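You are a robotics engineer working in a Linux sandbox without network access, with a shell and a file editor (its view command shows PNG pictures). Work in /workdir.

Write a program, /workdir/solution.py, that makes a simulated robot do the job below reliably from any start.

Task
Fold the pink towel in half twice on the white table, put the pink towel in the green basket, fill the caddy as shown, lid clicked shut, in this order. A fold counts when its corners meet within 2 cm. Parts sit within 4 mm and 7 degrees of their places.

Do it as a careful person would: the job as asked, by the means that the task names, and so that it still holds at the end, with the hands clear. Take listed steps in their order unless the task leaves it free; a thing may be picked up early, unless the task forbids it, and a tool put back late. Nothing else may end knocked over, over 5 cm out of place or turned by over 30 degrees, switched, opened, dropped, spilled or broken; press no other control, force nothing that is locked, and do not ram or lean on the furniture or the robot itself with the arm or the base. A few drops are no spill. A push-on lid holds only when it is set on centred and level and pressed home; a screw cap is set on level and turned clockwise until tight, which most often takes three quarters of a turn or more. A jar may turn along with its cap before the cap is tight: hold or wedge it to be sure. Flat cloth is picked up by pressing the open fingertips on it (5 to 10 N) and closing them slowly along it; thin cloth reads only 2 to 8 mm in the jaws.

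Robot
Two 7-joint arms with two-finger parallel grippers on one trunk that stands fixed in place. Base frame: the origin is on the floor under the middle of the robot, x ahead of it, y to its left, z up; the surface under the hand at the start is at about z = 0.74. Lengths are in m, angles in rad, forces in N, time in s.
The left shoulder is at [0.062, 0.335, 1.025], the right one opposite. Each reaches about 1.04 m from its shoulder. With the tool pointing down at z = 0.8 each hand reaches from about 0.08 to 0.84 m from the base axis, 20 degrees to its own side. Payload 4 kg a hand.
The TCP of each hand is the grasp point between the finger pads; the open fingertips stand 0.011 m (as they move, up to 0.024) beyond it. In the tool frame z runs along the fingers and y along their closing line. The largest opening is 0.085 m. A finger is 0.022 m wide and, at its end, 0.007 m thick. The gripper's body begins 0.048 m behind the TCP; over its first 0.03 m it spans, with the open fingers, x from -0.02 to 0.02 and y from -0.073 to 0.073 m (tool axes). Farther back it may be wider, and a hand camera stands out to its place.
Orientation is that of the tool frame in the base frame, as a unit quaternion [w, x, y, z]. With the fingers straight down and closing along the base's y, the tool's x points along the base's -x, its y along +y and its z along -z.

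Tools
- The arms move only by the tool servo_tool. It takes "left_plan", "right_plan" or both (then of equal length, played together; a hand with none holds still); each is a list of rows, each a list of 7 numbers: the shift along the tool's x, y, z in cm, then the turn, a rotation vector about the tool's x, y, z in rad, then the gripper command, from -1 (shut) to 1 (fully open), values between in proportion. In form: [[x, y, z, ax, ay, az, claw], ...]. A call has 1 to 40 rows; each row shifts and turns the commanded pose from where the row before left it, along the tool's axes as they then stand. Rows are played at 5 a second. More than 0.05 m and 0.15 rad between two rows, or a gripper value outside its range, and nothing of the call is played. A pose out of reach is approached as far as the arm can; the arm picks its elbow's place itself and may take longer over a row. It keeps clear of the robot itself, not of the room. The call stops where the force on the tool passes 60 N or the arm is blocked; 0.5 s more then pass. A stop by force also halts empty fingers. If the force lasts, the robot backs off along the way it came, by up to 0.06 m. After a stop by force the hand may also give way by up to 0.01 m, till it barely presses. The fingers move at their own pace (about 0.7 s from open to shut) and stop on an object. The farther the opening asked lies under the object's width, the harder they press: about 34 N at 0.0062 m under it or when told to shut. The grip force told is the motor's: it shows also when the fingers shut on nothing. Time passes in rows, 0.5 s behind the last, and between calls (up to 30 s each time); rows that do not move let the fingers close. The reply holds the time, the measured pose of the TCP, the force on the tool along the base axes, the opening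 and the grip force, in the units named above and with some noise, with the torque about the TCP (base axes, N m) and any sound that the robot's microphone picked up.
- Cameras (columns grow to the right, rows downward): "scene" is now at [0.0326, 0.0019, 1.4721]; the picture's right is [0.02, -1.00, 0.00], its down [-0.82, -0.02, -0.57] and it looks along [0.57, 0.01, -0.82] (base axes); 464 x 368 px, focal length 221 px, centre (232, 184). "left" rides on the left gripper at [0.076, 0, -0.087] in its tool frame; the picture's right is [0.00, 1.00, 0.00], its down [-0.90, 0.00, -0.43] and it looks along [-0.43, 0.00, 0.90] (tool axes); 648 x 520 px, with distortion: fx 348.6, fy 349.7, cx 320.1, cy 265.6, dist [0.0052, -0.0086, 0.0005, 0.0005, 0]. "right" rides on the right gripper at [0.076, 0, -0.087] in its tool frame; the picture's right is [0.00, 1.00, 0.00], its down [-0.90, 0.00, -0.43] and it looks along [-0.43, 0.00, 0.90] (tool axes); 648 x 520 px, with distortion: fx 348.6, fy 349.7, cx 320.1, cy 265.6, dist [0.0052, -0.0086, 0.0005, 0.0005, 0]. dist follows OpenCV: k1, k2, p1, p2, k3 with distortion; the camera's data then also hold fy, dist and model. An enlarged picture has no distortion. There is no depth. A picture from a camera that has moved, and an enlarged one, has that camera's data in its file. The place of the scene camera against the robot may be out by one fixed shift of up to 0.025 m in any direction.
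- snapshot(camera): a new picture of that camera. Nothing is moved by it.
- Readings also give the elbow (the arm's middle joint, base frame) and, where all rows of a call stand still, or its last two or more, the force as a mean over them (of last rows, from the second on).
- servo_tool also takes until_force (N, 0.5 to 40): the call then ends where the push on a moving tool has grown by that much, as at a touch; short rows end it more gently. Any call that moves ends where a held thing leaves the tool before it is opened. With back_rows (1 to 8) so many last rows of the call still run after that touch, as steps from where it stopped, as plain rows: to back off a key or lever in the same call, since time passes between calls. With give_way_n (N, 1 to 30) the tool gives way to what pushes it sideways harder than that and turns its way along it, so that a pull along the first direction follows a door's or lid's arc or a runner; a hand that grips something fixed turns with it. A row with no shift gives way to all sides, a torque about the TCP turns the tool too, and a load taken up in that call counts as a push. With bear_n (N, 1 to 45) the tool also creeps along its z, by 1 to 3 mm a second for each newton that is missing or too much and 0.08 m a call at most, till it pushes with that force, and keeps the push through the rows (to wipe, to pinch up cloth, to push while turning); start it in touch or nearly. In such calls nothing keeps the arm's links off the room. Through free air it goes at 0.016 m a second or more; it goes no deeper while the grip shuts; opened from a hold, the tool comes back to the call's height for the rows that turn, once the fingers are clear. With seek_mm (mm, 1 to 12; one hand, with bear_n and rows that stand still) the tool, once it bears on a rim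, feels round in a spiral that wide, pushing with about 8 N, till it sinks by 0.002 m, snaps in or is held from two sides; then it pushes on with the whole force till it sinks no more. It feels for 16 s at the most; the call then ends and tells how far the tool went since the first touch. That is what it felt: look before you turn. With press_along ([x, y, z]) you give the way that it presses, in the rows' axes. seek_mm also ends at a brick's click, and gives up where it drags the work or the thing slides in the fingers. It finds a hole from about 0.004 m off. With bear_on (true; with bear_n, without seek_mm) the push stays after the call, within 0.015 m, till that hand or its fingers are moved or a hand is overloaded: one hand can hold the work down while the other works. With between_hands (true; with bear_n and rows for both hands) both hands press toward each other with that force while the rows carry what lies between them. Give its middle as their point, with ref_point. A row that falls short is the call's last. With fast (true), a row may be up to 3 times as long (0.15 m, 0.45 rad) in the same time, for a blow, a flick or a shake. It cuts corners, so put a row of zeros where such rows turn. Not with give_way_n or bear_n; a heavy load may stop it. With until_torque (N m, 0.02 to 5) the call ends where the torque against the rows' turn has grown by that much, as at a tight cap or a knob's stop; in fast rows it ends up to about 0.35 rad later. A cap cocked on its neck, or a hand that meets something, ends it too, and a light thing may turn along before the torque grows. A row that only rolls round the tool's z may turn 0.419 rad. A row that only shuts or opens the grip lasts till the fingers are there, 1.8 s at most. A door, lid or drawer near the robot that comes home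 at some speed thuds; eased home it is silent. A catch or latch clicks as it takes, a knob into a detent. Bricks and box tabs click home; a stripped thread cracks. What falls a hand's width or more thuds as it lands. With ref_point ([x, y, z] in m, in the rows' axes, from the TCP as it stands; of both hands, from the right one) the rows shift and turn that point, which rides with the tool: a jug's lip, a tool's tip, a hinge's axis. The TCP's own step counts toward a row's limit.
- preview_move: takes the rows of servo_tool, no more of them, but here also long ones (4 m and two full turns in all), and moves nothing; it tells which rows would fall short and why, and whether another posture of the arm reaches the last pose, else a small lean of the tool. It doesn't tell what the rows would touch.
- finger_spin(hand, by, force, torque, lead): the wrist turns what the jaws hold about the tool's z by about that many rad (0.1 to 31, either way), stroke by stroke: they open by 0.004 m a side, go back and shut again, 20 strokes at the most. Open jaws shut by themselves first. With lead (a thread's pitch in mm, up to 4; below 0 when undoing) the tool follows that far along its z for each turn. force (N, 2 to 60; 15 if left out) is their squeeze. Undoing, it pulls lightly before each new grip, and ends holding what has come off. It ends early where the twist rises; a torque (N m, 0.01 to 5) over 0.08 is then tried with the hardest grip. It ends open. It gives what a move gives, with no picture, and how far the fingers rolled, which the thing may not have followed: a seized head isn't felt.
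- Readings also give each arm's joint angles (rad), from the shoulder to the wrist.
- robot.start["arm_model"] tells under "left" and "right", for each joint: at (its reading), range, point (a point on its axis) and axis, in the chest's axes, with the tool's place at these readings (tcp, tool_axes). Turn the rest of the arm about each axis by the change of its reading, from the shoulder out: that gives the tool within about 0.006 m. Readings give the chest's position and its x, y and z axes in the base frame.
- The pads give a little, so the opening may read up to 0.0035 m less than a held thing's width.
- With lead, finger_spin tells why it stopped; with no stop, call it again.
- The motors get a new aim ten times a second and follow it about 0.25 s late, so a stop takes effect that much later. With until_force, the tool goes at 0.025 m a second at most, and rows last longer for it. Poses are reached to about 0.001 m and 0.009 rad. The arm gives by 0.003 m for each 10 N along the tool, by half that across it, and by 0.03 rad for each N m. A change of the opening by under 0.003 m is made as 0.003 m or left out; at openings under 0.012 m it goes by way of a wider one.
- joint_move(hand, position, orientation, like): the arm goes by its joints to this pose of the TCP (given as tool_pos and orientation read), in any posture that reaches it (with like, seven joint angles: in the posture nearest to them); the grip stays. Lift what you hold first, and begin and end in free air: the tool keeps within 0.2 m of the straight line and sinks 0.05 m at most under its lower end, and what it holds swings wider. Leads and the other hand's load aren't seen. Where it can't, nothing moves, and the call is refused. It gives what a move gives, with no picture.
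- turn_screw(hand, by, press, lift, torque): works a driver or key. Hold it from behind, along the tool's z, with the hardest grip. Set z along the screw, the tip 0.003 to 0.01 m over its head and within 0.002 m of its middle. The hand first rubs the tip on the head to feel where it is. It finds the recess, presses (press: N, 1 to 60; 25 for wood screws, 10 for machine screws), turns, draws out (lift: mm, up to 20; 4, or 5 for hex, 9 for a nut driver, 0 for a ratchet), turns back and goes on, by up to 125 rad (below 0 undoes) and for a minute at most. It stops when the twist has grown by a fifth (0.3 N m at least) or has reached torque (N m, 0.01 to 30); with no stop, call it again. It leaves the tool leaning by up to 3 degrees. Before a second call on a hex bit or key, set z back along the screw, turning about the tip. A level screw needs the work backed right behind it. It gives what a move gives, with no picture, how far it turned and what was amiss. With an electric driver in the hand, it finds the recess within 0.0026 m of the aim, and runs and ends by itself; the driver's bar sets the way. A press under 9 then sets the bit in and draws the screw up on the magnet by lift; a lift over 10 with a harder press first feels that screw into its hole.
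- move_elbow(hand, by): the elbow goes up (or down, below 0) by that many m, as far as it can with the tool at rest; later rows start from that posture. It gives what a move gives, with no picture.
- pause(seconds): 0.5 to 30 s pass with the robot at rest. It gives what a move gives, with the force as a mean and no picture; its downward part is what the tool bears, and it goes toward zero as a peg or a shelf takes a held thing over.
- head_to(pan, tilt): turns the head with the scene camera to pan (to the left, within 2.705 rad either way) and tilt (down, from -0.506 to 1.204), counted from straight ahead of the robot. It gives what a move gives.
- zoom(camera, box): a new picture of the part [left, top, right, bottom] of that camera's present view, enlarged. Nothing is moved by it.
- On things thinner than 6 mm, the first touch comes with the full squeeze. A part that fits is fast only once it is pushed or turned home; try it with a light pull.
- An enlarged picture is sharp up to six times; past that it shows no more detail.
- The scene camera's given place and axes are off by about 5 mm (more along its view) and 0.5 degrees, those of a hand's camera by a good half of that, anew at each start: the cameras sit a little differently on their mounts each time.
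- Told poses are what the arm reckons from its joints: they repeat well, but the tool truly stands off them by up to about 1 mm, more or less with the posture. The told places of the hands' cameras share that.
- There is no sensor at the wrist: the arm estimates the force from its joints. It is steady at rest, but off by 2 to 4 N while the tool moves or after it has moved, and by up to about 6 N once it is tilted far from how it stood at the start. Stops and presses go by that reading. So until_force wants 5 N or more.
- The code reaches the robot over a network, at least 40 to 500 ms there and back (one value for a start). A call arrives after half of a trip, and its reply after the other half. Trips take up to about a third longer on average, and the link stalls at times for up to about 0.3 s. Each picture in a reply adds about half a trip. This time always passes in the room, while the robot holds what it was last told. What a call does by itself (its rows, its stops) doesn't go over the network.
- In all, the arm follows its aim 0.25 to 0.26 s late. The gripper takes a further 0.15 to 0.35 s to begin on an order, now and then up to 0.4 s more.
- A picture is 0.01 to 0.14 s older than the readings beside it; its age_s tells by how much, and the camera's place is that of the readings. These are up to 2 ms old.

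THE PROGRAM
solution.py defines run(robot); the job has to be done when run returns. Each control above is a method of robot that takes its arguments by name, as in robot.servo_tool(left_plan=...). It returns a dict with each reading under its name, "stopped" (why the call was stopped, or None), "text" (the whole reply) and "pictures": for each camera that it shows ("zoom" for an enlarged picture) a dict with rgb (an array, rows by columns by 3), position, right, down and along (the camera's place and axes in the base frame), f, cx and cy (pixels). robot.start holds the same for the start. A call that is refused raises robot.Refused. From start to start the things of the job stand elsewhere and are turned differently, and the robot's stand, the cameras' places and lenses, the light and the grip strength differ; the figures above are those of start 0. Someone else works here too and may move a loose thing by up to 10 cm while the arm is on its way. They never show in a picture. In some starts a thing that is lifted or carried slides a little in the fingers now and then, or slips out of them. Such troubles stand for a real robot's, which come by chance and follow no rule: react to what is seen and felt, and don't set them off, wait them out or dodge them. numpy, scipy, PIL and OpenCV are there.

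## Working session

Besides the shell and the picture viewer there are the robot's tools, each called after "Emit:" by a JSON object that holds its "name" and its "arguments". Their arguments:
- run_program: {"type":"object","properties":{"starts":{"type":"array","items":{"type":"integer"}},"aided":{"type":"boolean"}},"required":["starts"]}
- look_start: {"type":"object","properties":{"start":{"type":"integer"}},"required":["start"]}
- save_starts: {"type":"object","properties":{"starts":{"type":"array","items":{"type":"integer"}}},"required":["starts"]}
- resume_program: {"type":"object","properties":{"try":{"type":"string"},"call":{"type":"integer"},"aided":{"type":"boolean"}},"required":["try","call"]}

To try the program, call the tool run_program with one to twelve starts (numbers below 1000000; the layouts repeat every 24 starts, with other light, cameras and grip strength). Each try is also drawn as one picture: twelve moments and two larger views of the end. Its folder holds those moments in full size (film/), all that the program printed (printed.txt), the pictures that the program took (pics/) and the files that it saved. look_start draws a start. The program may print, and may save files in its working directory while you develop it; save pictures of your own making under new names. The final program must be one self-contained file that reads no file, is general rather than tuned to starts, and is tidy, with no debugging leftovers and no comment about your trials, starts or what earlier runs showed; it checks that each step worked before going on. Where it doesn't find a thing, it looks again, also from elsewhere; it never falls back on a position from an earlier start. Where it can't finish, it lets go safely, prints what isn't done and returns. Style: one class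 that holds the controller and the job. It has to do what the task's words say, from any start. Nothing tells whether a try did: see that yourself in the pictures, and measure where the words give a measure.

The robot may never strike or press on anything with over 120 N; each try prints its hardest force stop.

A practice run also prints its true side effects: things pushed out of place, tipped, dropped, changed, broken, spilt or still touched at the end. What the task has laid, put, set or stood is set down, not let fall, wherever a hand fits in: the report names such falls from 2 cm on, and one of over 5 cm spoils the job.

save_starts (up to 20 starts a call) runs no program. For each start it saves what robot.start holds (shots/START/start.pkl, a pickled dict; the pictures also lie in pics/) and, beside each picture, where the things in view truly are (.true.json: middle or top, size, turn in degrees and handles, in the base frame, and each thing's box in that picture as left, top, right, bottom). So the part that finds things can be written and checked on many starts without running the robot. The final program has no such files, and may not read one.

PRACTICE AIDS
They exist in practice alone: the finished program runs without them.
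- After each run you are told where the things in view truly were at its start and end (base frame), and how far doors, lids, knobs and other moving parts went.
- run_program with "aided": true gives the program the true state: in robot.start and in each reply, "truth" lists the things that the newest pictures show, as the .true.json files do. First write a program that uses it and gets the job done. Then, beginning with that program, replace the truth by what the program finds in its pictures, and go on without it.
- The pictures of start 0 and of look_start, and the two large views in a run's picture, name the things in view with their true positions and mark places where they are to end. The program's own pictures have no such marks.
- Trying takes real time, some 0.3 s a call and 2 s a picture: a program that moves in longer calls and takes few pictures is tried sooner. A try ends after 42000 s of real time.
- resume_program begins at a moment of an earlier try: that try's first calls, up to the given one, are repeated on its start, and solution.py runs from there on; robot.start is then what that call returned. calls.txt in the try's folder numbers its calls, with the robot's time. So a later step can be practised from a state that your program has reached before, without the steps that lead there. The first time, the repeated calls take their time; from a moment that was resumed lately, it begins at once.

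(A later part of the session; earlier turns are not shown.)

```bash
cd /workdir && ls && wc -l src/* dev/*
```

```text
__pycache__
dev
pics
runs
shots
solution.py
src
start0
tmp
toy
    75 src/a_head.py
    38 src/b1_view.py
   113 src/b2_things.py
   300 src/b3_see.py
    90 src/b4_cloth.py
   182 src/c_motion.py
    92 src/d_look.py
   350 src/e_towel.py
   322 src/f_parts.py
    37 src/g_whole.py
     2 src/z_run.py
     2 dev/build.sh
    49 dev/cl.py
    28 dev/cl2.py
    85 dev/dbg.py
    32 dev/e1.py
    30 dev/e2.py
    33 dev/e3.py
    63 dev/e4.py
    31 dev/e5.py
    83 dev/e6.py
    27 dev/e7.py
    12 dev/e8.py
    25 dev/e9.py
    76 dev/f1.py
    32 dev/f2.py
    51 dev/flip.py
    24 dev/g1.py
    39 dev/g2.py
    19 dev/h1.py
    19 dev/h2.py
    39 dev/h3.py
     8 dev/h4.py
    35 dev/h5.py
    14 dev/h6.py
    36 dev/h7.py
    42 dev/h8.py
     9 dev/h9.py
    52 dev/lib.py
     2 dev/mk.sh
  2598 total
```

```bash
cd /workdir && cat src/a_head.py src/b1_view.py src/b2_things.py
```

```text
"""Folds the pink towel twice, puts it into the green basket and fills the wash caddy."""
import itertools
import math
import re
from types import SimpleNamespace

import cv2
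import numpy as np
from scipy import ndimage, optimize
from scipy.spatial.transform import Rotation

HANDS = ("left", "right")
OTHER = {"left": "right", "right": "left"}
SIDE = {"left": 1.0, "right": -1.0}
UP = np.array([0.0, 0.0, 1.0])

# The robot.
FULL_OPENING = 0.085
WRIST_TO_TCP = 0.3095
UPPER_ARM = 0.4208
FOREARM = 0.3143
WRIST_SPAN = (0.25, 0.715)
WRIST_BEND = 1.98
WRIST_ROLL = 2.85
CAMERA_PLACE = np.array([0.076, 0.0, -0.087])
TRAVEL_Z = 0.99


def unit(v):
    v = np.asarray(v, float)
    return v / max(np.linalg.norm(v), 1e-12)


def wrap(angle, period=2 * math.pi):
    return (angle + period / 2) % period - period / 2


def heading(v):
    return math.atan2(v[1], v[0])


def way(angle):
    return np.array([math.cos(angle), math.sin(angle)])


def across(v):
    return np.array([-v[1], v[0]])


def at(xy, z):
    return np.array([xy[0], xy[1], z], float)


def turn(vector):
    return Rotation.from_rotvec(vector).as_matrix()


def turn_vector(matrix):
    return Rotation.from_matrix(matrix).as_rotvec()


def tool_axes(yaw, lean=(0.0, 0.0)):
    """A downward tool whose camera stands out towards yaw; lean swings the fingers that way (rad)."""
    return turn([lean[1], -lean[0], 0]) @ turn([0, 0, yaw]) @ np.diag([1.0, -1.0, -1.0])


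def yaw_and_lean(axes):
    lean = unit(axes[:2, 2]) * math.acos(np.clip(-axes[2, 2], -1, 1))
    return heading((turn([-lean[1], lean[0], 0]) @ axes)[:, 0]), lean


def claw(opening):
    return float(np.clip(2 * opening / FULL_OPENING - 1, -1, 1))


def camera_axes(picture):
    return np.array([picture["right"], picture["down"], picture["along"]], float)


def lens(picture):
    matrix = np.array([[picture["f"], 0, picture["cx"]], [0, picture.get("fy", picture["f"]), picture["cy"]], [0, 0, 1]])
    return matrix, np.array(picture.get("dist", [0.0] * 5), float)


def project(picture, points):
    """Pixels of points of the base frame; what lies behind the camera falls far outside the picture."""
    local = (np.asarray(points, float) - picture["position"]) @ camera_axes(picture).T
    matrix, (k1, k2, p1, p2, k3) = lens(picture)
    x, y = (np.clip(local[..., i] / np.maximum(local[..., 2], 1e-4), -2, 2) for i in (0, 1))
    r2 = x * x + y * y
    radial = 1 + r2 * (k1 + r2 * (k2 + r2 * k3))
    x, y = (x * radial + 2 * p1 * x * y + p2 * (r2 + 2 * x * x), y * radial + p1 * (r2 + 2 * y * y) + 2 * p2 * x * y)
    pixels = np.stack([x * matrix[0, 0] + matrix[0, 2], y * matrix[1, 1] + matrix[1, 2]], -1)
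    pixels[(local[..., 2] < 0.01) | (r2 > 3)] = -1e4
    return pixels


def rays(picture, pixels):
    flat = cv2.undistortPoints(np.asarray(pixels, float).reshape(-1, 1, 2), *lens(picture)).reshape(-1, 2)
    return np.column_stack([flat, np.ones(len(flat))]) @ camera_axes(picture)


def on_plane(picture, pixels, z):
    lines = rays(picture, pixels)
    return picture["position"] + lines * ((z - picture["position"][2]) / np.minimum(lines[:, 2], -1e-3))[:, None]


def sample(image, pixels, outside=0):
    """The image's values at pixels (rows by columns by 2)."""
    pixels = np.asarray(pixels, np.float32)
    return cv2.remap(image, pixels[..., 0], pixels[..., 1], cv2.INTER_LINEAR, borderValue=(outside,) * 3)


def loft(rings):
    """Points round a convex body, from rings of (height, half length, half width, corner radius)."""
    angles = np.radians([quarter + step for quarter in (0, 90, 180, 270) for step in (0, 15, 30, 45, 60, 75, 90)])
    signs = np.repeat([[1, 1], [-1, 1], [-1, -1], [1, -1]], 7, axis=0)
    return np.vstack([np.column_stack([signs * [x - r, y - r] + r * np.column_stack([np.cos(angles), np.sin(angles)]),
                                       np.full(len(angles), z)]) for z, x, y, r in rings])


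def rounded_box(x, y, height, r):
    edge = [(0, r), (0.3 * r, 0.3 * r), (r, 0)]
    return loft([(z, x - inset, y - inset, r - inset) for rise, inset in edge for z in (rise, height - rise)])


def skin(thing):
    """Points close together all round a thing."""
    return np.vstack([np.linspace(piece, np.roll(piece, -1, 0), 12).reshape(-1, 3) for piece in thing.pieces])


def caddy_edges():
    """The edges of the caddy's top: points, the way from the top over the edge, and whether a hole lies there."""
    found = []
    for middle, half, hole in (((0, 0), CADDY[:2] / 2, 0), (PARTS["dish"].place, (0.0435, 0.0292), 0),
                               (PARTS["comb"].place, (0.0152, 0.0042), 1)):
        for side in (np.array([1, 0]), np.array([0, 1]), np.array([-1, 0]), np.array([0, -1])):
            length = abs(across(side) @ half) - 0.002
            for s in np.linspace(-length, length, int(length / (0.0015 if hole else 0.003)) + 1):
                found.append([*(middle + side * half + s * across(side)), CADDY[2], *(-side if hole else side), hole])
    for key, radius in (("mug", 0.0266), ("tube", 0.0162), ("brush", 0.0081)):
        for angle in np.linspace(0, 2 * math.pi, 14 + int(700 * radius), endpoint=False):
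            found.append([*(PARTS[key].place + radius * way(angle)), CADDY[2], *-way(angle), 1])
    found = np.array(found)
    return found[:, :3], np.column_stack([found[:, 3:5], np.zeros(len(found))]), found[:, 5] > 0


# Colours: the range of hue (degrees) and of saturation.
COLOURS = {"blue": (205, 226, 0.50, 2), "light blue": (172, 217, 0.17, 0.52), "yellow": (38, 66, 0.24, 2),
           "red": (-8, 10, 0.38, 2), "green": (95, 175, 0.22, 2), "brown": (7, 30, 0.22, 0.66),
           "orange": (14, 46, 0.36, 2), "pink": (-42, -7, 0.2, 0.7), "mint": (92, 178, 0.125, 2)}

# The parts in the leaflet's order, each in its own frame with the origin under its foot. pieces: convex bodies;
# core: points inside its coloured portion; cover: the share of its outline that has its colour; turns: the turns that
# leave it the same (0: all); place: where it goes in the caddy's frame; rim and seat: the heights over the table at
# which its foot goes in and comes to rest; grip: the height of the fingertips over its foot, and its width there;
# facing: the camera's heading against it; nestle: the side of its hole against which it is stood, if it can't stand.
PARTS = {
    "dish": SimpleNamespace(
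        name="soap dish", colour="blue", cover=1.0, turns=2, place=np.array([-0.0717, 0.0]),
        rim=0.036, seat=0.030, grip=0.0085, width=0.056, facing=0.0, nestle=0,
        pieces=[np.vstack([rounded_box(0.0422, 0.0277, 0.0135, 0.003), loft([(0.0195, 0.0394, 0.0249, 0.001)])])],
        core=[(x, y, 0.012) for x in (-0.036, -0.012, 0.012, 0.036) for y in (-0.022, 0, 0.022)]),
    "soap": SimpleNamespace(
        name="soap", colour="yellow", cover=1.0, turns=2, place=np.array([-0.0717, 0.0]),
        rim=0.0495, seat=0.034, grip=0.0165, width=0.04, facing=0.0, nestle=0,
        pieces=[rounded_box(0.034, 0.02, 0.027, 0.006)],
        core=[(x, y, 0.018) for x in (-0.029, 0, 0.029) for y in (-0.016, 0, 0.016)]),
    "lid": SimpleNamespace(
        name="lid", colour="light blue", cover=1.0, turns=2, place=np.array([-0.0717, 0.0]),
        rim=0.0495, seat=0.044, grip=0.005, width=0.056, facing=0.0, nestle=0,
        pieces=[rounded_box(0.0425, 0.028, 0.023, 0.0035)],
        core=[(x, y, 0.018) for x in (-0.037, -0.012, 0.012, 0.037) for y in (-0.023, 0, 0.023)]),
    "mug": SimpleNamespace(
        name="mug", colour="red", cover=1.0, turns=0, place=np.array([0.0092, 0.0]),
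        rim=0.036, seat=0.006, grip=0.055, width=0.056, facing=0.0, nestle=0,
        pieces=[loft([(z, r, r, r) for z, r in ((0, 0.022), (0.003, 0.0245), (0.088, 0.0285))])],
        core=[(*(0.021 * way(k * math.pi / 3)), z) for k in range(6) for z in (0.012, 0.078)]),
    "tube": SimpleNamespace(
        name="toothpaste", colour="mint", cover=0.36, turns=2, place=np.array([0.0642, 0.0]),
        rim=0.036, seat=0.006, grip=0.092, width=0.011, facing=0.0, nestle=0,
        pieces=[loft([(0, 0.0135, 0.0118, 0.011), (0.002, 0.015, 0.0132, 0.0125), (0.022, 0.015, 0.0132, 0.0125),
                      (0.043, 0.016, 0.0122, 0.0122), (0.061, 0.0175, 0.0104, 0.0104), (0.124, 0.0225, 0.001, 0.001)])],
        core=[(*(0.011 * way(k * math.pi / 2)), z) for k in range(4) for z in (0.008, 0.052)]
        + [(x, 0, 0.121) for x in (-0.018, -0.006, 0.006, 0.018)]),
    "comb": SimpleNamespace(
        name="comb", colour="brown", cover=0.8, turns=1, place=np.array([0.103, 0.020]),
        rim=0.036, seat=0.006, grip=0.117, width=0.006, facing=math.pi, nestle=1,
        pieces=[rounded_box(0.014, 0.003, 0.15, 0.002)],
        core=[(x, 0, z) for x in (-0.01, 0, 0.01) for z in (0.045, 0.08, 0.11, 0.143)]),
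    "brush": SimpleNamespace(
        name="toothbrush", colour="orange", cover=0.9, turns=1, place=np.array([0.1033, -0.018]),
        rim=0.036, seat=0.006, grip=0.146, width=0.011, facing=math.pi / 2, nestle=-1,
        pieces=[loft([(z, r, r, r) for z, r in ((0, 0.004), (0.004, 0.0065), (0.092, 0.0065), (0.126, 0.0028))]),
                loft([(z, 0.0028, 0.0028, 0.0028) for z in (0.126, 0.151)]),
                rounded_box(0.0054, 0.0028, 0.027, 0.002) + [0, 0, 0.151]],
        core=[(0, 0, z) for z in (0.05, 0.065, 0.08, 0.095, 0.11, 0.13, 0.145)]),
}
THINGS = {**PARTS, "caddy": SimpleNamespace(name="caddy", turns=2, grip=0.008, width=0.078, facing=0.0,
                                            pieces=[rounded_box(0.124, 0.039, 0.036, 0.001)])}
TABLE_Z = 0.74
TRAY_Z = 0.744
TRAY = np.array([0.24, 0.30])
DISH_ON_TRAY = np.array([-0.054, -0.095])
RIM_Z = 0.78
CLOTH_Z = 0.744
TOWEL = np.array([0.34, 0.255])
CADDY = np.array([0.248, 0.078, 0.036])
CADDY_EDGES = caddy_edges()

# Ways to take a corner of the towel: how far from its tip, with what opening, how deep and how leant the fingers
# come down, and the height at which its outline lies.
GRABS = {
    "first": SimpleNamespace(bite=0.02, width=0.045, depth=0.7405, level=CLOTH_Z, leans={"left": 0.0}),
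    "top": SimpleNamespace(bite=0.0, width=0.036, depth=0.744, level=CLOTH_Z, leans={"left": 0.0}),
    "single": SimpleNamespace(bite=0.016, width=0.058, depth=0.738, level=CLOTH_Z, leans={"left": 0.15, "right": 0.15}),
    "double": SimpleNamespace(bite=0.019, width=0.068, depth=0.738, level=0.747, leans={"left": 0.0, "right": 0.3}),
    "stack": SimpleNamespace(bite=0.024, width=0.08, depth=0.738, level=0.752, leans={"left": 0.15}),
}
LANE_MARGINS = (0.042, 0.022)
HELD_GAP = 0.0013
FOLD_INSET = 0.015
FOLD_SKEW = 0.01
UNROLLED_LENGTH = 0.093
```

```bash
cd /workdir && cat src/b3_see.py src/b4_cloth.py
```

```text
def remounted(picture, mount):
    """The picture with its camera shifted and turned, in the camera's own axes."""
    axes = camera_axes(picture)
    right, down, along = turn(mount[3:]) @ axes
    return {**picture, "position": picture["position"] + mount[:3] @ axes, "right": right, "down": down, "along": along}


def prepared(picture):
    """The picture, smoothed and with the light's colour taken out, and with nothing hidden yet."""
    raw = cv2.GaussianBlur(picture["rgb"].astype(np.float32), (0, 0), 0.8)
    some = raw[::4, ::4].reshape(-1, 3)
    grey = some[(some.max(1) > 70) & (some.max(1) < 250) & (some.min(1) > 0.68 * some.max(1))]
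    cast = np.median(grey / grey.mean(1, keepdims=True), 0) if len(grey) > 100 else np.ones(3)
    burnt = np.clip((raw - 235) / 18, 0, 1)
    balanced = np.minimum(raw / cast + burnt * np.maximum(raw - raw / cast, 0), 255).astype(np.float32)
    return {**picture, "position": np.array(picture["position"], float), "smooth": raw, "tints": {},
            "hsv": cv2.cvtColor(balanced / 255, cv2.COLOR_RGB2HSV), "open": np.ones(raw.shape[:2], np.float32)}


def tint(picture, colour):
    """How surely each pixel has a colour, from 0 to 1."""
    if colour not in picture["tints"]:
        first, last, palest, deepest = COLOURS[colour]
        hue, saturation, value = np.moveaxis(picture["hsv"], 2, 0)
        off = np.abs(wrap(hue - (first + last) / 2, 360)) - (last - first) / 2
        palest = palest * (1 - 0.55 * np.clip((value - 0.94) / 0.05, 0, 1))
        margin = np.minimum.reduce([-off / 5, (saturation - palest) / 0.08, (deepest - saturation) / 0.08,
                                    (saturation * value - 0.035) / 0.03])
        picture["tints"][colour] = np.clip(0.5 + margin, 0, 1).astype(np.float32)
    return picture["tints"][colour]


def placed(pose, points):
    return pose[0] + np.asarray(points, float) @ pose[1].T


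def composed(pose, other):
    return placed(pose, other[0]), pose[1] @ other[1]


def inverse(pose):
    return -pose[0] @ pose[1], pose[1].T


def standing(xy, z, yaw):
    return at(xy, z), turn([0, 0, yaw])


def shadow(picture, bodies, margin=0):
    """The pixels that convex bodies (points of the base frame) cover."""
    mask = np.zeros(picture["open"].shape, np.uint8)
    for body in bodies:
        pixels = project(picture, body)
        pixels = pixels[pixels[:, 0] > -5000]
        if len(pixels) > 2:
            hull = cv2.convexHull(np.round(pixels * 8).astype(np.int32))
            cv2.fillConvexPoly(mask, hull, 1, shift=3)
            if margin:
                cv2.polylines(mask, [hull], True, 1, 2 * margin, shift=3)
    return mask > 0


def hidden(picture, bodies, margin=4):
    return {**picture, "open": picture["open"] * ~shadow(picture, bodies, margin)}


def fingertip(opening):
    """How far the fingertips stand beyond the TCP."""
    return 0.011 + 0.92 * (math.sqrt(0.05714 ** 2 - (opening / 2 - 0.0049) ** 2) - 0.04304)


def block(xs, ys, zs):
    return np.array([(x, y, z) for x in xs for y in ys for z in zs], float)


def fingers(opening):
    """The gripper as convex bodies in the tool frame."""
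    inner, tip = opening / 2, fingertip(opening)
    bodies = [block((-0.02, 0.02), (-0.04, 0.04), (-0.11, -0.069))]
    for side in (1, -1):
        bodies.append(block((-0.0115, 0.0115), (side * inner, side * (inner + 0.0145)), (tip - 0.04, tip)))
        bodies.append(np.vstack([block((-0.014, 0.014), (side * inner, side * (inner + 0.03)), [tip - 0.045]),
                                 block((-0.02, 0.02), (side * 0.006, side * 0.075), [-0.085]),
                                 block((-0.014, 0.014), [side * (inner + 0.038)], [tip - 0.07])]))
    return bodies


def lattice(middle, half, cell):
    """The points of a level grid; its first index runs along x."""
    steps = [np.arange(-h, h + cell / 2, cell) for h in np.broadcast_to(half, 2)]
    return np.stack(np.meshgrid(middle[0] + steps[0], middle[1] + steps[1], indexing="ij"), -1)


def laid_out(picture, image, grid, z):
    """An image's values where the grid's points lie at a height."""
    return sample(image, project(picture, np.dstack([grid, np.full(grid.shape[:2], z)])))


def best_votes(grid, yaws, ballots, count):
    """The best places and yaws; ballots(yaw) gives maps over the grid, each with the offset at which it is read."""
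    cell = grid[1, 0, 0] - grid[0, 0, 0]
    rows, columns = grid.shape[:2]
    best, best_yaw = np.full((rows, columns), -np.inf), np.zeros((rows, columns))
    for yaw in yaws:
        total = np.zeros((rows, columns), np.float32)
        for image, offset in ballots(yaw):
            i, j = (int(round(v / cell)) for v in offset[:2])
            if abs(i) < rows and abs(j) < columns:
                total[max(-i, 0):rows - max(i, 0), max(-j, 0):columns - max(j, 0)] += \
                    image[max(i, 0):rows - max(-i, 0), max(j, 0):columns - max(-j, 0)]
        best_yaw[total > best] = yaw
        best = np.maximum(best, total)
    found = []
    for _ in range(count):
        peak = np.unravel_index(np.argmax(cv2.GaussianBlur(best, (0, 0), 0.6)), best.shape)
        found.append((grid[peak], best_yaw[peak], best[peak]))
        best = np.where(np.linalg.norm(grid - grid[peak], axis=2) < 0.025, 0, best)
    return found


def strongest_steps(picture, pixels, normals, reach, weigh):
    """For each pixel, how far along its normal the picture has an edge, and whether it has one at all."""
    steps = np.arange(-reach - 3, reach + 3.1, 0.5)
    lines = pixels[:, None] + steps[:, None] * normals[:, None]
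    values = sample(picture["smooth"], lines)
    slope = np.linalg.norm(np.gradient(values, axis=1), axis=2)
    seen = ndimage.minimum_filter1d(sample(picture["open"], lines), 9, axis=1) > 0.99
    score = weigh(lines, values, slope) * seen * (slope >= ndimage.maximum_filter1d(slope, 3, axis=1))
    peak = 6 + np.argmax((score * np.exp(-0.7 * (steps / reach) ** 2))[:, 6:-6], axis=1)
    index = np.arange(len(pixels))
    before, here, after = (slope[index, peak + k] for k in (-1, 0, 1))
    fraction = np.clip((after - before) / np.maximum(2 * (2 * here - before - after), 1e-6), -0.5, 0.5)
    return steps[peak] + 0.5 * fraction, score[index, peak] > 1, seen[:, len(steps) // 2]


def part_matches(part, picture, pose, reach):
    """Points on the part's outline, their normals in the picture, and where the picture has that edge."""
    points, normals = [], []
    for piece in part.pieces:
        pixels = project(picture, placed(pose, piece))
        ring = cv2.convexHull(pixels.astype(np.float32), returnPoints=False)[:, 0]
        sides = np.roll(pixels[ring], -1, 0) - pixels[ring]
        lengths = np.linalg.norm(sides, axis=1)
        ends = np.cumsum(lengths)
        along = np.linspace(0, ends[-1], int(np.clip(ends[-1] / 4, 12, 160)), endpoint=False)
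        side = np.minimum(np.searchsorted(ends, along, side="right"), len(ring) - 1)
        share = ((ends[side] - along) / np.maximum(lengths[side], 1e-6))[:, None]
        points.append(share * piece[ring[side]] + (1 - share) * piece[np.roll(ring, -1)[side]])
        normals.append(sides[side, ::-1] * [1, -1] / np.maximum(lengths[side, None], 1e-6))
    points, normals = np.vstack(points), np.vstack(normals)
    pixels = project(picture, placed(pose, points))

    def weigh(lines, values, slope):
        own = sample(tint(picture, part.colour), lines)
        return slope * np.clip(np.roll(own, 4, 1) - np.roll(own, -5, 1) - 0.25, 0, 1)

    off, found, seen = strongest_steps(picture, pixels, normals, reach, weigh)
    free = placed(pose, points)[:, 2] > (TABLE_Z + 0.046) * abs(part.nestle)
    return points, normals, pixels + off[:, None] * normals, found & free, seen & free


def caddy_matches(picture, pose, reach):
    """Points on the edges of the caddy's top, their normals in the picture, and where the picture has that edge."""
    points, ways, hole = CADDY_EDGES
    pixels = project(picture, placed(pose, points))
    sides = project(picture, placed(pose, points + 0.001 * np.cross(UP, ways))) - pixels
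    normals = sides[:, ::-1] * [-1, 1] / np.maximum(np.linalg.norm(sides, axis=1, keepdims=True), 1e-6)

    def weigh(lines, values, slope):
        light = np.log(values.mean(2) + 20)
        fall = np.roll(light, 2, 1) - np.roll(light, -2, 1)
        _, saturation, value = np.moveaxis(sample(picture["hsv"], lines), 2, 0)
        plain = ndimage.maximum_filter1d(saturation * np.minimum(value / 0.4, 1), 11, axis=1) < 0.3
        return plain * np.sqrt(np.clip(np.where(hole[:, None], fall, np.abs(fall)) / 0.03, 0, 9))

    off, found, seen = strongest_steps(picture, pixels, normals, reach, weigh)
    return points, normals, pixels + off[:, None] * normals, found, seen


def fitted(pictures, matches, pose, doubt, pivot=None, mount_doubt=(0,) * 6, reaches=(10, 6, 3, 3)):
    """Moves a body till its edges lie on those of the pictures.

    doubt is how far the body may be off in each of three shifts and three turns about the pivot (a pose), and
    mount_doubt the same for the camera on its mount. Gives the pose, the mount, the share of the edge points in
    view that fit, and their number.
    """
    centre, frame = pivot or (pose[0], np.eye(3))
    doubt = np.array([*doubt, *mount_doubt], float)
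    free = doubt > 0

    def guess(values):
        change = np.zeros(12)
        change[free] = values * doubt[free]
        swing = turn(frame @ change[3:6])
        return ((centre + frame @ change[:3] + swing @ (pose[0] - centre), swing @ pose[1]), change[6:],
                [remounted(picture, change[6:]) for picture in pictures] if free[6:].any() else pictures)

    def misses(values, edges):
        moved, _, views = guess(values)
        return np.concatenate([np.sum((project(view, placed(moved, points[found])) - pixels[found]) * normals[found], 1)
                               for view, (points, normals, pixels, found, _) in zip(views, edges)])

    values = np.zeros(free.sum())
    for reach in reaches:
        moved, _, views = guess(values)
        edges = [matches(view, moved, reach) for view in views]
        for _ in range(4):
            miss = misses(values, edges)
            slopes = np.column_stack([(misses(values + 0.01 * step, edges) - miss) / 0.01 for step in np.eye(len(values))])
            weighted = slopes.T * 0.5 / (1 + (miss / (0.25 * reach)) ** 2)
            values = values - np.linalg.solve(weighted @ slopes + np.eye(len(values)), weighted @ miss + values)
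    good = int(np.sum(np.abs(misses(values, edges)) < 1.3))
    return (*guess(values)[:2], good / max(sum(edge[4].sum() for edge in edges), 1), good)


def part_fit(part, pictures, pose, doubt, **options):
    return fitted(pictures, lambda *arguments: part_matches(part, *arguments), pose, doubt, **options)


def likeness(part, pictures, pose):
    """How much more of the part's colour lies within its outline than just outside of it, from 0 to about 1."""
    inside, outside, area, rim = 0.0, 0.0, 0.0, 0.0
    for picture in pictures:
        bodies = [placed(pose, piece) for piece in part.pieces]
        body = shadow(picture, bodies) * picture["open"]
        ring = (shadow(picture, bodies, 7) & ~shadow(picture, bodies, 2)) * picture["open"]
        own = tint(picture, part.colour)
        inside, outside = inside + np.sum(body * own), outside + np.sum(ring * own)
        area, rim = area + body.sum(), rim + ring.sum()
    return min(inside / max(area, 150) / part.cover, 1.1) - 2 * outside / max(rim, 1)


def find_part(part, pictures, middle, half, foot=TRAY_Z, rest=np.eye(3)):
    """The pose of a part that stands (or rests as given) near a place, and how well the pictures bear it out."""
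    core = np.array(part.core) @ rest.T
    grid = lattice(middle, np.add(half, np.abs(core[:, :2]).max() + 0.01), 0.003)
    maps = {}
    for z in np.unique(core[:, 2].round(3)):
        seen = sum(laid_out(picture, picture["open"], grid, foot + z) for picture in pictures)
        own = sum(laid_out(picture, tint(picture, part.colour) * picture["open"], grid, foot + z) for picture in pictures)
        maps[z] = cv2.GaussianBlur((own / (seen + 0.3)).astype(np.float32), (0, 0), 0.7)
    span = 2 * math.pi if rest[2, 2] < 0.5 else math.pi * (part.turns > 0 and part is not PARTS["brush"])

    def ballots(yaw):
        return [(maps[point[2].round(3)], point) for point in core @ turn([0, 0, yaw]).T]

    sway = 0.02 if part.turns == 1 else 0.0
    found = [(None, 0.0)]
    for xy, yaw, votes in best_votes(grid, np.arange(0, span + 0.01, math.pi / 18), ballots, 4):
        if votes > 0.15 * len(core):
            pose = part_fit(part, pictures, (at(xy, foot), turn([0, 0, yaw]) @ rest),
                            (0.004, 0.004, 0.002, sway, sway, 0.2 * (span > 0)), reaches=(8, 5, 3))[0]
            found.append((pose, likeness(part, pictures, pose)))
    return max(found, key=lambda candidate: candidate[1])


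def find_caddy(pictures, middle, half, filled=()):
    """The pose of the caddy near a place, the share of its edge points in view that fit, and their number."""
    grid = lattice(middle, np.add(half, 0.13), 0.0025)
    falls = np.zeros((16, *grid.shape[:2]), np.float32)
    for picture in pictures:
        light = cv2.GaussianBlur(laid_out(picture, np.log(picture["smooth"].mean(2) + 20), grid, TABLE_Z + CADDY[2]),
                                 (0, 0), 0.6)
        plain = picture["open"] * (picture["hsv"][..., 1] * np.minimum(picture["hsv"][..., 2] / 0.4, 1) < 0.3)
        plain = cv2.erode(laid_out(picture, plain.astype(np.float32), grid, TABLE_Z + CADDY[2]), np.ones((3, 3))) > 0.9
        along_x, along_y = np.gradient(-light)
        strength = plain * np.minimum(np.hypot(along_x, along_y) / 0.05, 1)
        for k in range(16):
            falls[k] += strength * np.maximum(np.cos(np.arctan2(along_y, along_x) - k * math.pi / 8), 0) ** 8
    falls = np.array([cv2.dilate(fall, np.ones((3, 3))) for fall in falls / len(pictures)])
    either = 0.5 * np.maximum(falls, np.roll(falls, 8, 0))
    contents = [(8 * np.mean([laid_out(picture, tint(picture, part.colour), grid, TABLE_Z + part.seat + z)
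                              for picture in pictures], 0) / len(part.core), at(part.place, 0) + [x, y, 0])
                for part in (PARTS[key] for key in filled) for x, y, z in part.core]
    points, ways, hole = (values[::2] for values in CADDY_EDGES)

    def ballots(yaw):
        swing = turn([0, 0, yaw])
        bins = np.round((np.arctan2(ways[:, 1], ways[:, 0]) + yaw) * 8 / math.pi).astype(int) % 16
        return ([((falls if deep else either)[k], swing @ point) for point, k, deep in zip(points, bins, hole)]
                + [(image, swing @ point) for image, point in contents])

    found = []
    for xy, yaw, _ in best_votes(grid, np.radians(np.arange(0, 360, 3)), ballots, 3):
        pose = standing(xy, TABLE_Z, yaw)
        found.append(caddy_fit(pictures, pose, filled))
    return max(found, key=lambda candidate: candidate[1] * candidate[2])


def seated(part, caddy):
    return placed(caddy, at(part.place, part.seat)), caddy[1]


def caddy_fit(pictures, pose, filled=(), reaches=(8, 5, 3, 3)):
    contents = [placed(seated(PARTS[key], pose), piece) for key in filled for piece in PARTS[key].pieces]
    pose, _, share, count = fitted([hidden(picture, contents) for picture in pictures], caddy_matches, pose,
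                                   (0.005, 0.005, 0.0015, 0, 0, 0.05), reaches=reaches)
    return pose, share, count


def patches(picture, colour, middle, half, z, cell=0.001):
    """The outlines of a colour's patches on a level, largest first, each with whether its points are true edges."""
    grid = lattice(middle, half, cell)
    mask = cv2.GaussianBlur(laid_out(picture, tint(picture, colour), grid, z), (0, 0), 0.001 / cell) > 0.5
    seen = cv2.erode(np.uint8(laid_out(picture, picture["open"], grid, z) > 0.99), np.ones((5, 5)), borderValue=0)
    disc = cv2.getStructuringElement(cv2.MORPH_ELLIPSE, (int(0.004 / cell) | 1,) * 2)
    mask = cv2.morphologyEx(cv2.morphologyEx(np.uint8(mask), cv2.MORPH_CLOSE, disc), cv2.MORPH_OPEN, disc)
    rings = sorted(cv2.findContours(mask, cv2.RETR_EXTERNAL, cv2.CHAIN_APPROX_NONE)[0], key=cv2.contourArea, reverse=True)
    return [(grid[ring[:, 0, 1], ring[:, 0, 0]], seen[ring[:, 0, 1], ring[:, 0, 0]] > 0)
            for ring in rings if cv2.contourArea(ring) * cell ** 2 > 0.001]


def area(outline):
    return cv2.contourArea(np.float32(outline))


def bounding_box(outline):
    """The middle of the smallest rectangle round an outline, its size along about x and about y, and its yaw."""
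    corners = cv2.boxPoints(cv2.minAreaRect(np.float32(outline * 1000))) / 1000
    yaw = wrap(heading(corners[1] - corners[0]), math.pi / 2)
    return corners.mean(0).astype(float), np.ptp(corners @ turn([0, 0, yaw])[:2, :2], axis=0), yaw


def corners_of(outline, seen, arm=0.036):
    """An outline's outer corners: the tip, the way inward, the angle, and how far its sides are from straight."""
    run = np.concatenate([[0], np.cumsum(np.linalg.norm(np.diff(outline[::3], axis=0), axis=1))])
    along = np.arange(0, run[-1], 0.002)
    points = np.column_stack([np.interp(along, run, values) for values in outline[::3].T])
    seen = np.interp(along, run, seen[::3]) > 0.99
    count = int(arm / 0.002)
    before, after = np.roll(points, count, 0) - points, np.roll(points, -count, 0) - points
    sense = np.sign(cv2.contourArea(np.float32(points), True))
    angles = np.arctan2(sense * (after[:, 0] * before[:, 1] - after[:, 1] * before[:, 0]),
                        np.sum(before * after, 1)) % (2 * math.pi)
    found = []
    for i in np.flatnonzero((angles <= ndimage.minimum_filter1d(angles, count | 1, mode="wrap")) & (angles < 2.4)):
        if not seen[(i + np.arange(-count * 2 // 3, count * 2 // 3)) % len(points)].all():
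            continue
        sides = [points[(i + k * np.arange(3, count + 1)) % len(points)] for k in (-1, 1)]
        middles = [side.mean(0) for side in sides]
        ways = [np.linalg.svd(side - middle)[2][0] for side, middle in zip(sides, middles)]
        ways = [line * np.sign(line @ (middle - points[i])) for line, middle in zip(ways, middles)]
        tip = middles[0] + ways[0] * np.linalg.lstsq(np.column_stack([ways[0], -ways[1]]), middles[1] - middles[0],
                                                     rcond=None)[0][0]
        blunt = np.linalg.norm(tip - points[i])
        found.append(SimpleNamespace(
            tip=points[i] + unit(tip - points[i]) * min(blunt, 0.004), inward=unit(ways[0] + ways[1]),
            angle=math.acos(np.clip(ways[0] @ ways[1], -1, 1)),
            flaw=max(np.std((side - middle) @ across(line)) for side, middle, line in zip(sides, middles, ways))
            + 0.2 * max(blunt - 0.004, 0)))
    return found


def towel_in(picture, middle, half, z=CLOTH_Z):
    """The towel's outline near a place and its corners."""
    found = patches(picture, "pink", middle, half, z)
    found = [patch for patch in found if area(patch[0]) > 0.2 * area(found[0][0])]
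    return (found[0][0] if found else None), [corner for patch in found for corner in corners_of(*patch)]


def strayed(corner, corners, reach, otherwise):
    """How far from where it was expected a corner lies among those that were seen."""
    return min((other.tip - corner.tip for other in corners if other.inward @ corner.inward > 0.9
                and math.dist(other.tip, corner.tip) < reach), key=np.linalg.norm, default=otherwise)


def crease(picture, start, end):
    """How plainly a line shows on the cloth between two places, as the edge of an upper layer does."""
    side = across(unit(end - start))
    strip = np.linspace(start, end, 30)[:, None] + np.arange(-0.02, 0.02, 0.001)[:, None] * side
    light = laid_out(picture, np.log(picture["smooth"].mean(2) + 20), strip, CLOTH_Z + 0.005)
    cloth = ndimage.minimum_filter1d(laid_out(picture, tint(picture, "pink"), strip, CLOTH_Z + 0.005), 7) > 0.5
    return np.median(np.max(cloth * ndimage.gaussian_filter(light, (1, 1.2), order=(0, 2)), 1))


def border(picture, start, end, reach, z):
    """The towel's straight edge near the line from start to end, with the cloth on its right: two points, or None."""
    along = unit(end - start)
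    points = []
    for outline, seen in patches(picture, "pink", (start + end) / 2, math.dist(start, end) / 2 + reach + 0.02, z):
        tangents = (np.roll(outline, 4, 0) - np.roll(outline, -4, 0)) * np.sign(cv2.contourArea(np.float32(outline), True))
        share, aside = (outline - start) @ along / math.dist(start, end), (outline - start) @ across(along)
        keep = seen & (np.abs(share - 0.5) < 0.5) & (np.abs(aside) < reach)
        points += list(np.column_stack([share, aside])[keep & (tangents @ along > 0.85 * np.linalg.norm(tangents, axis=1))])
    if len(points) < 20:
        return None
    share, aside = np.transpose(points)
    fit = optimize.least_squares(lambda ends: np.append(np.interp(share, [0, 1], ends) - aside, 0.05 * np.diff(ends)),
                                 [np.median(aside)] * 2, loss="cauchy", f_scale=0.002)
    return np.array([start, end]) + np.outer(fit.x, across(along))
```

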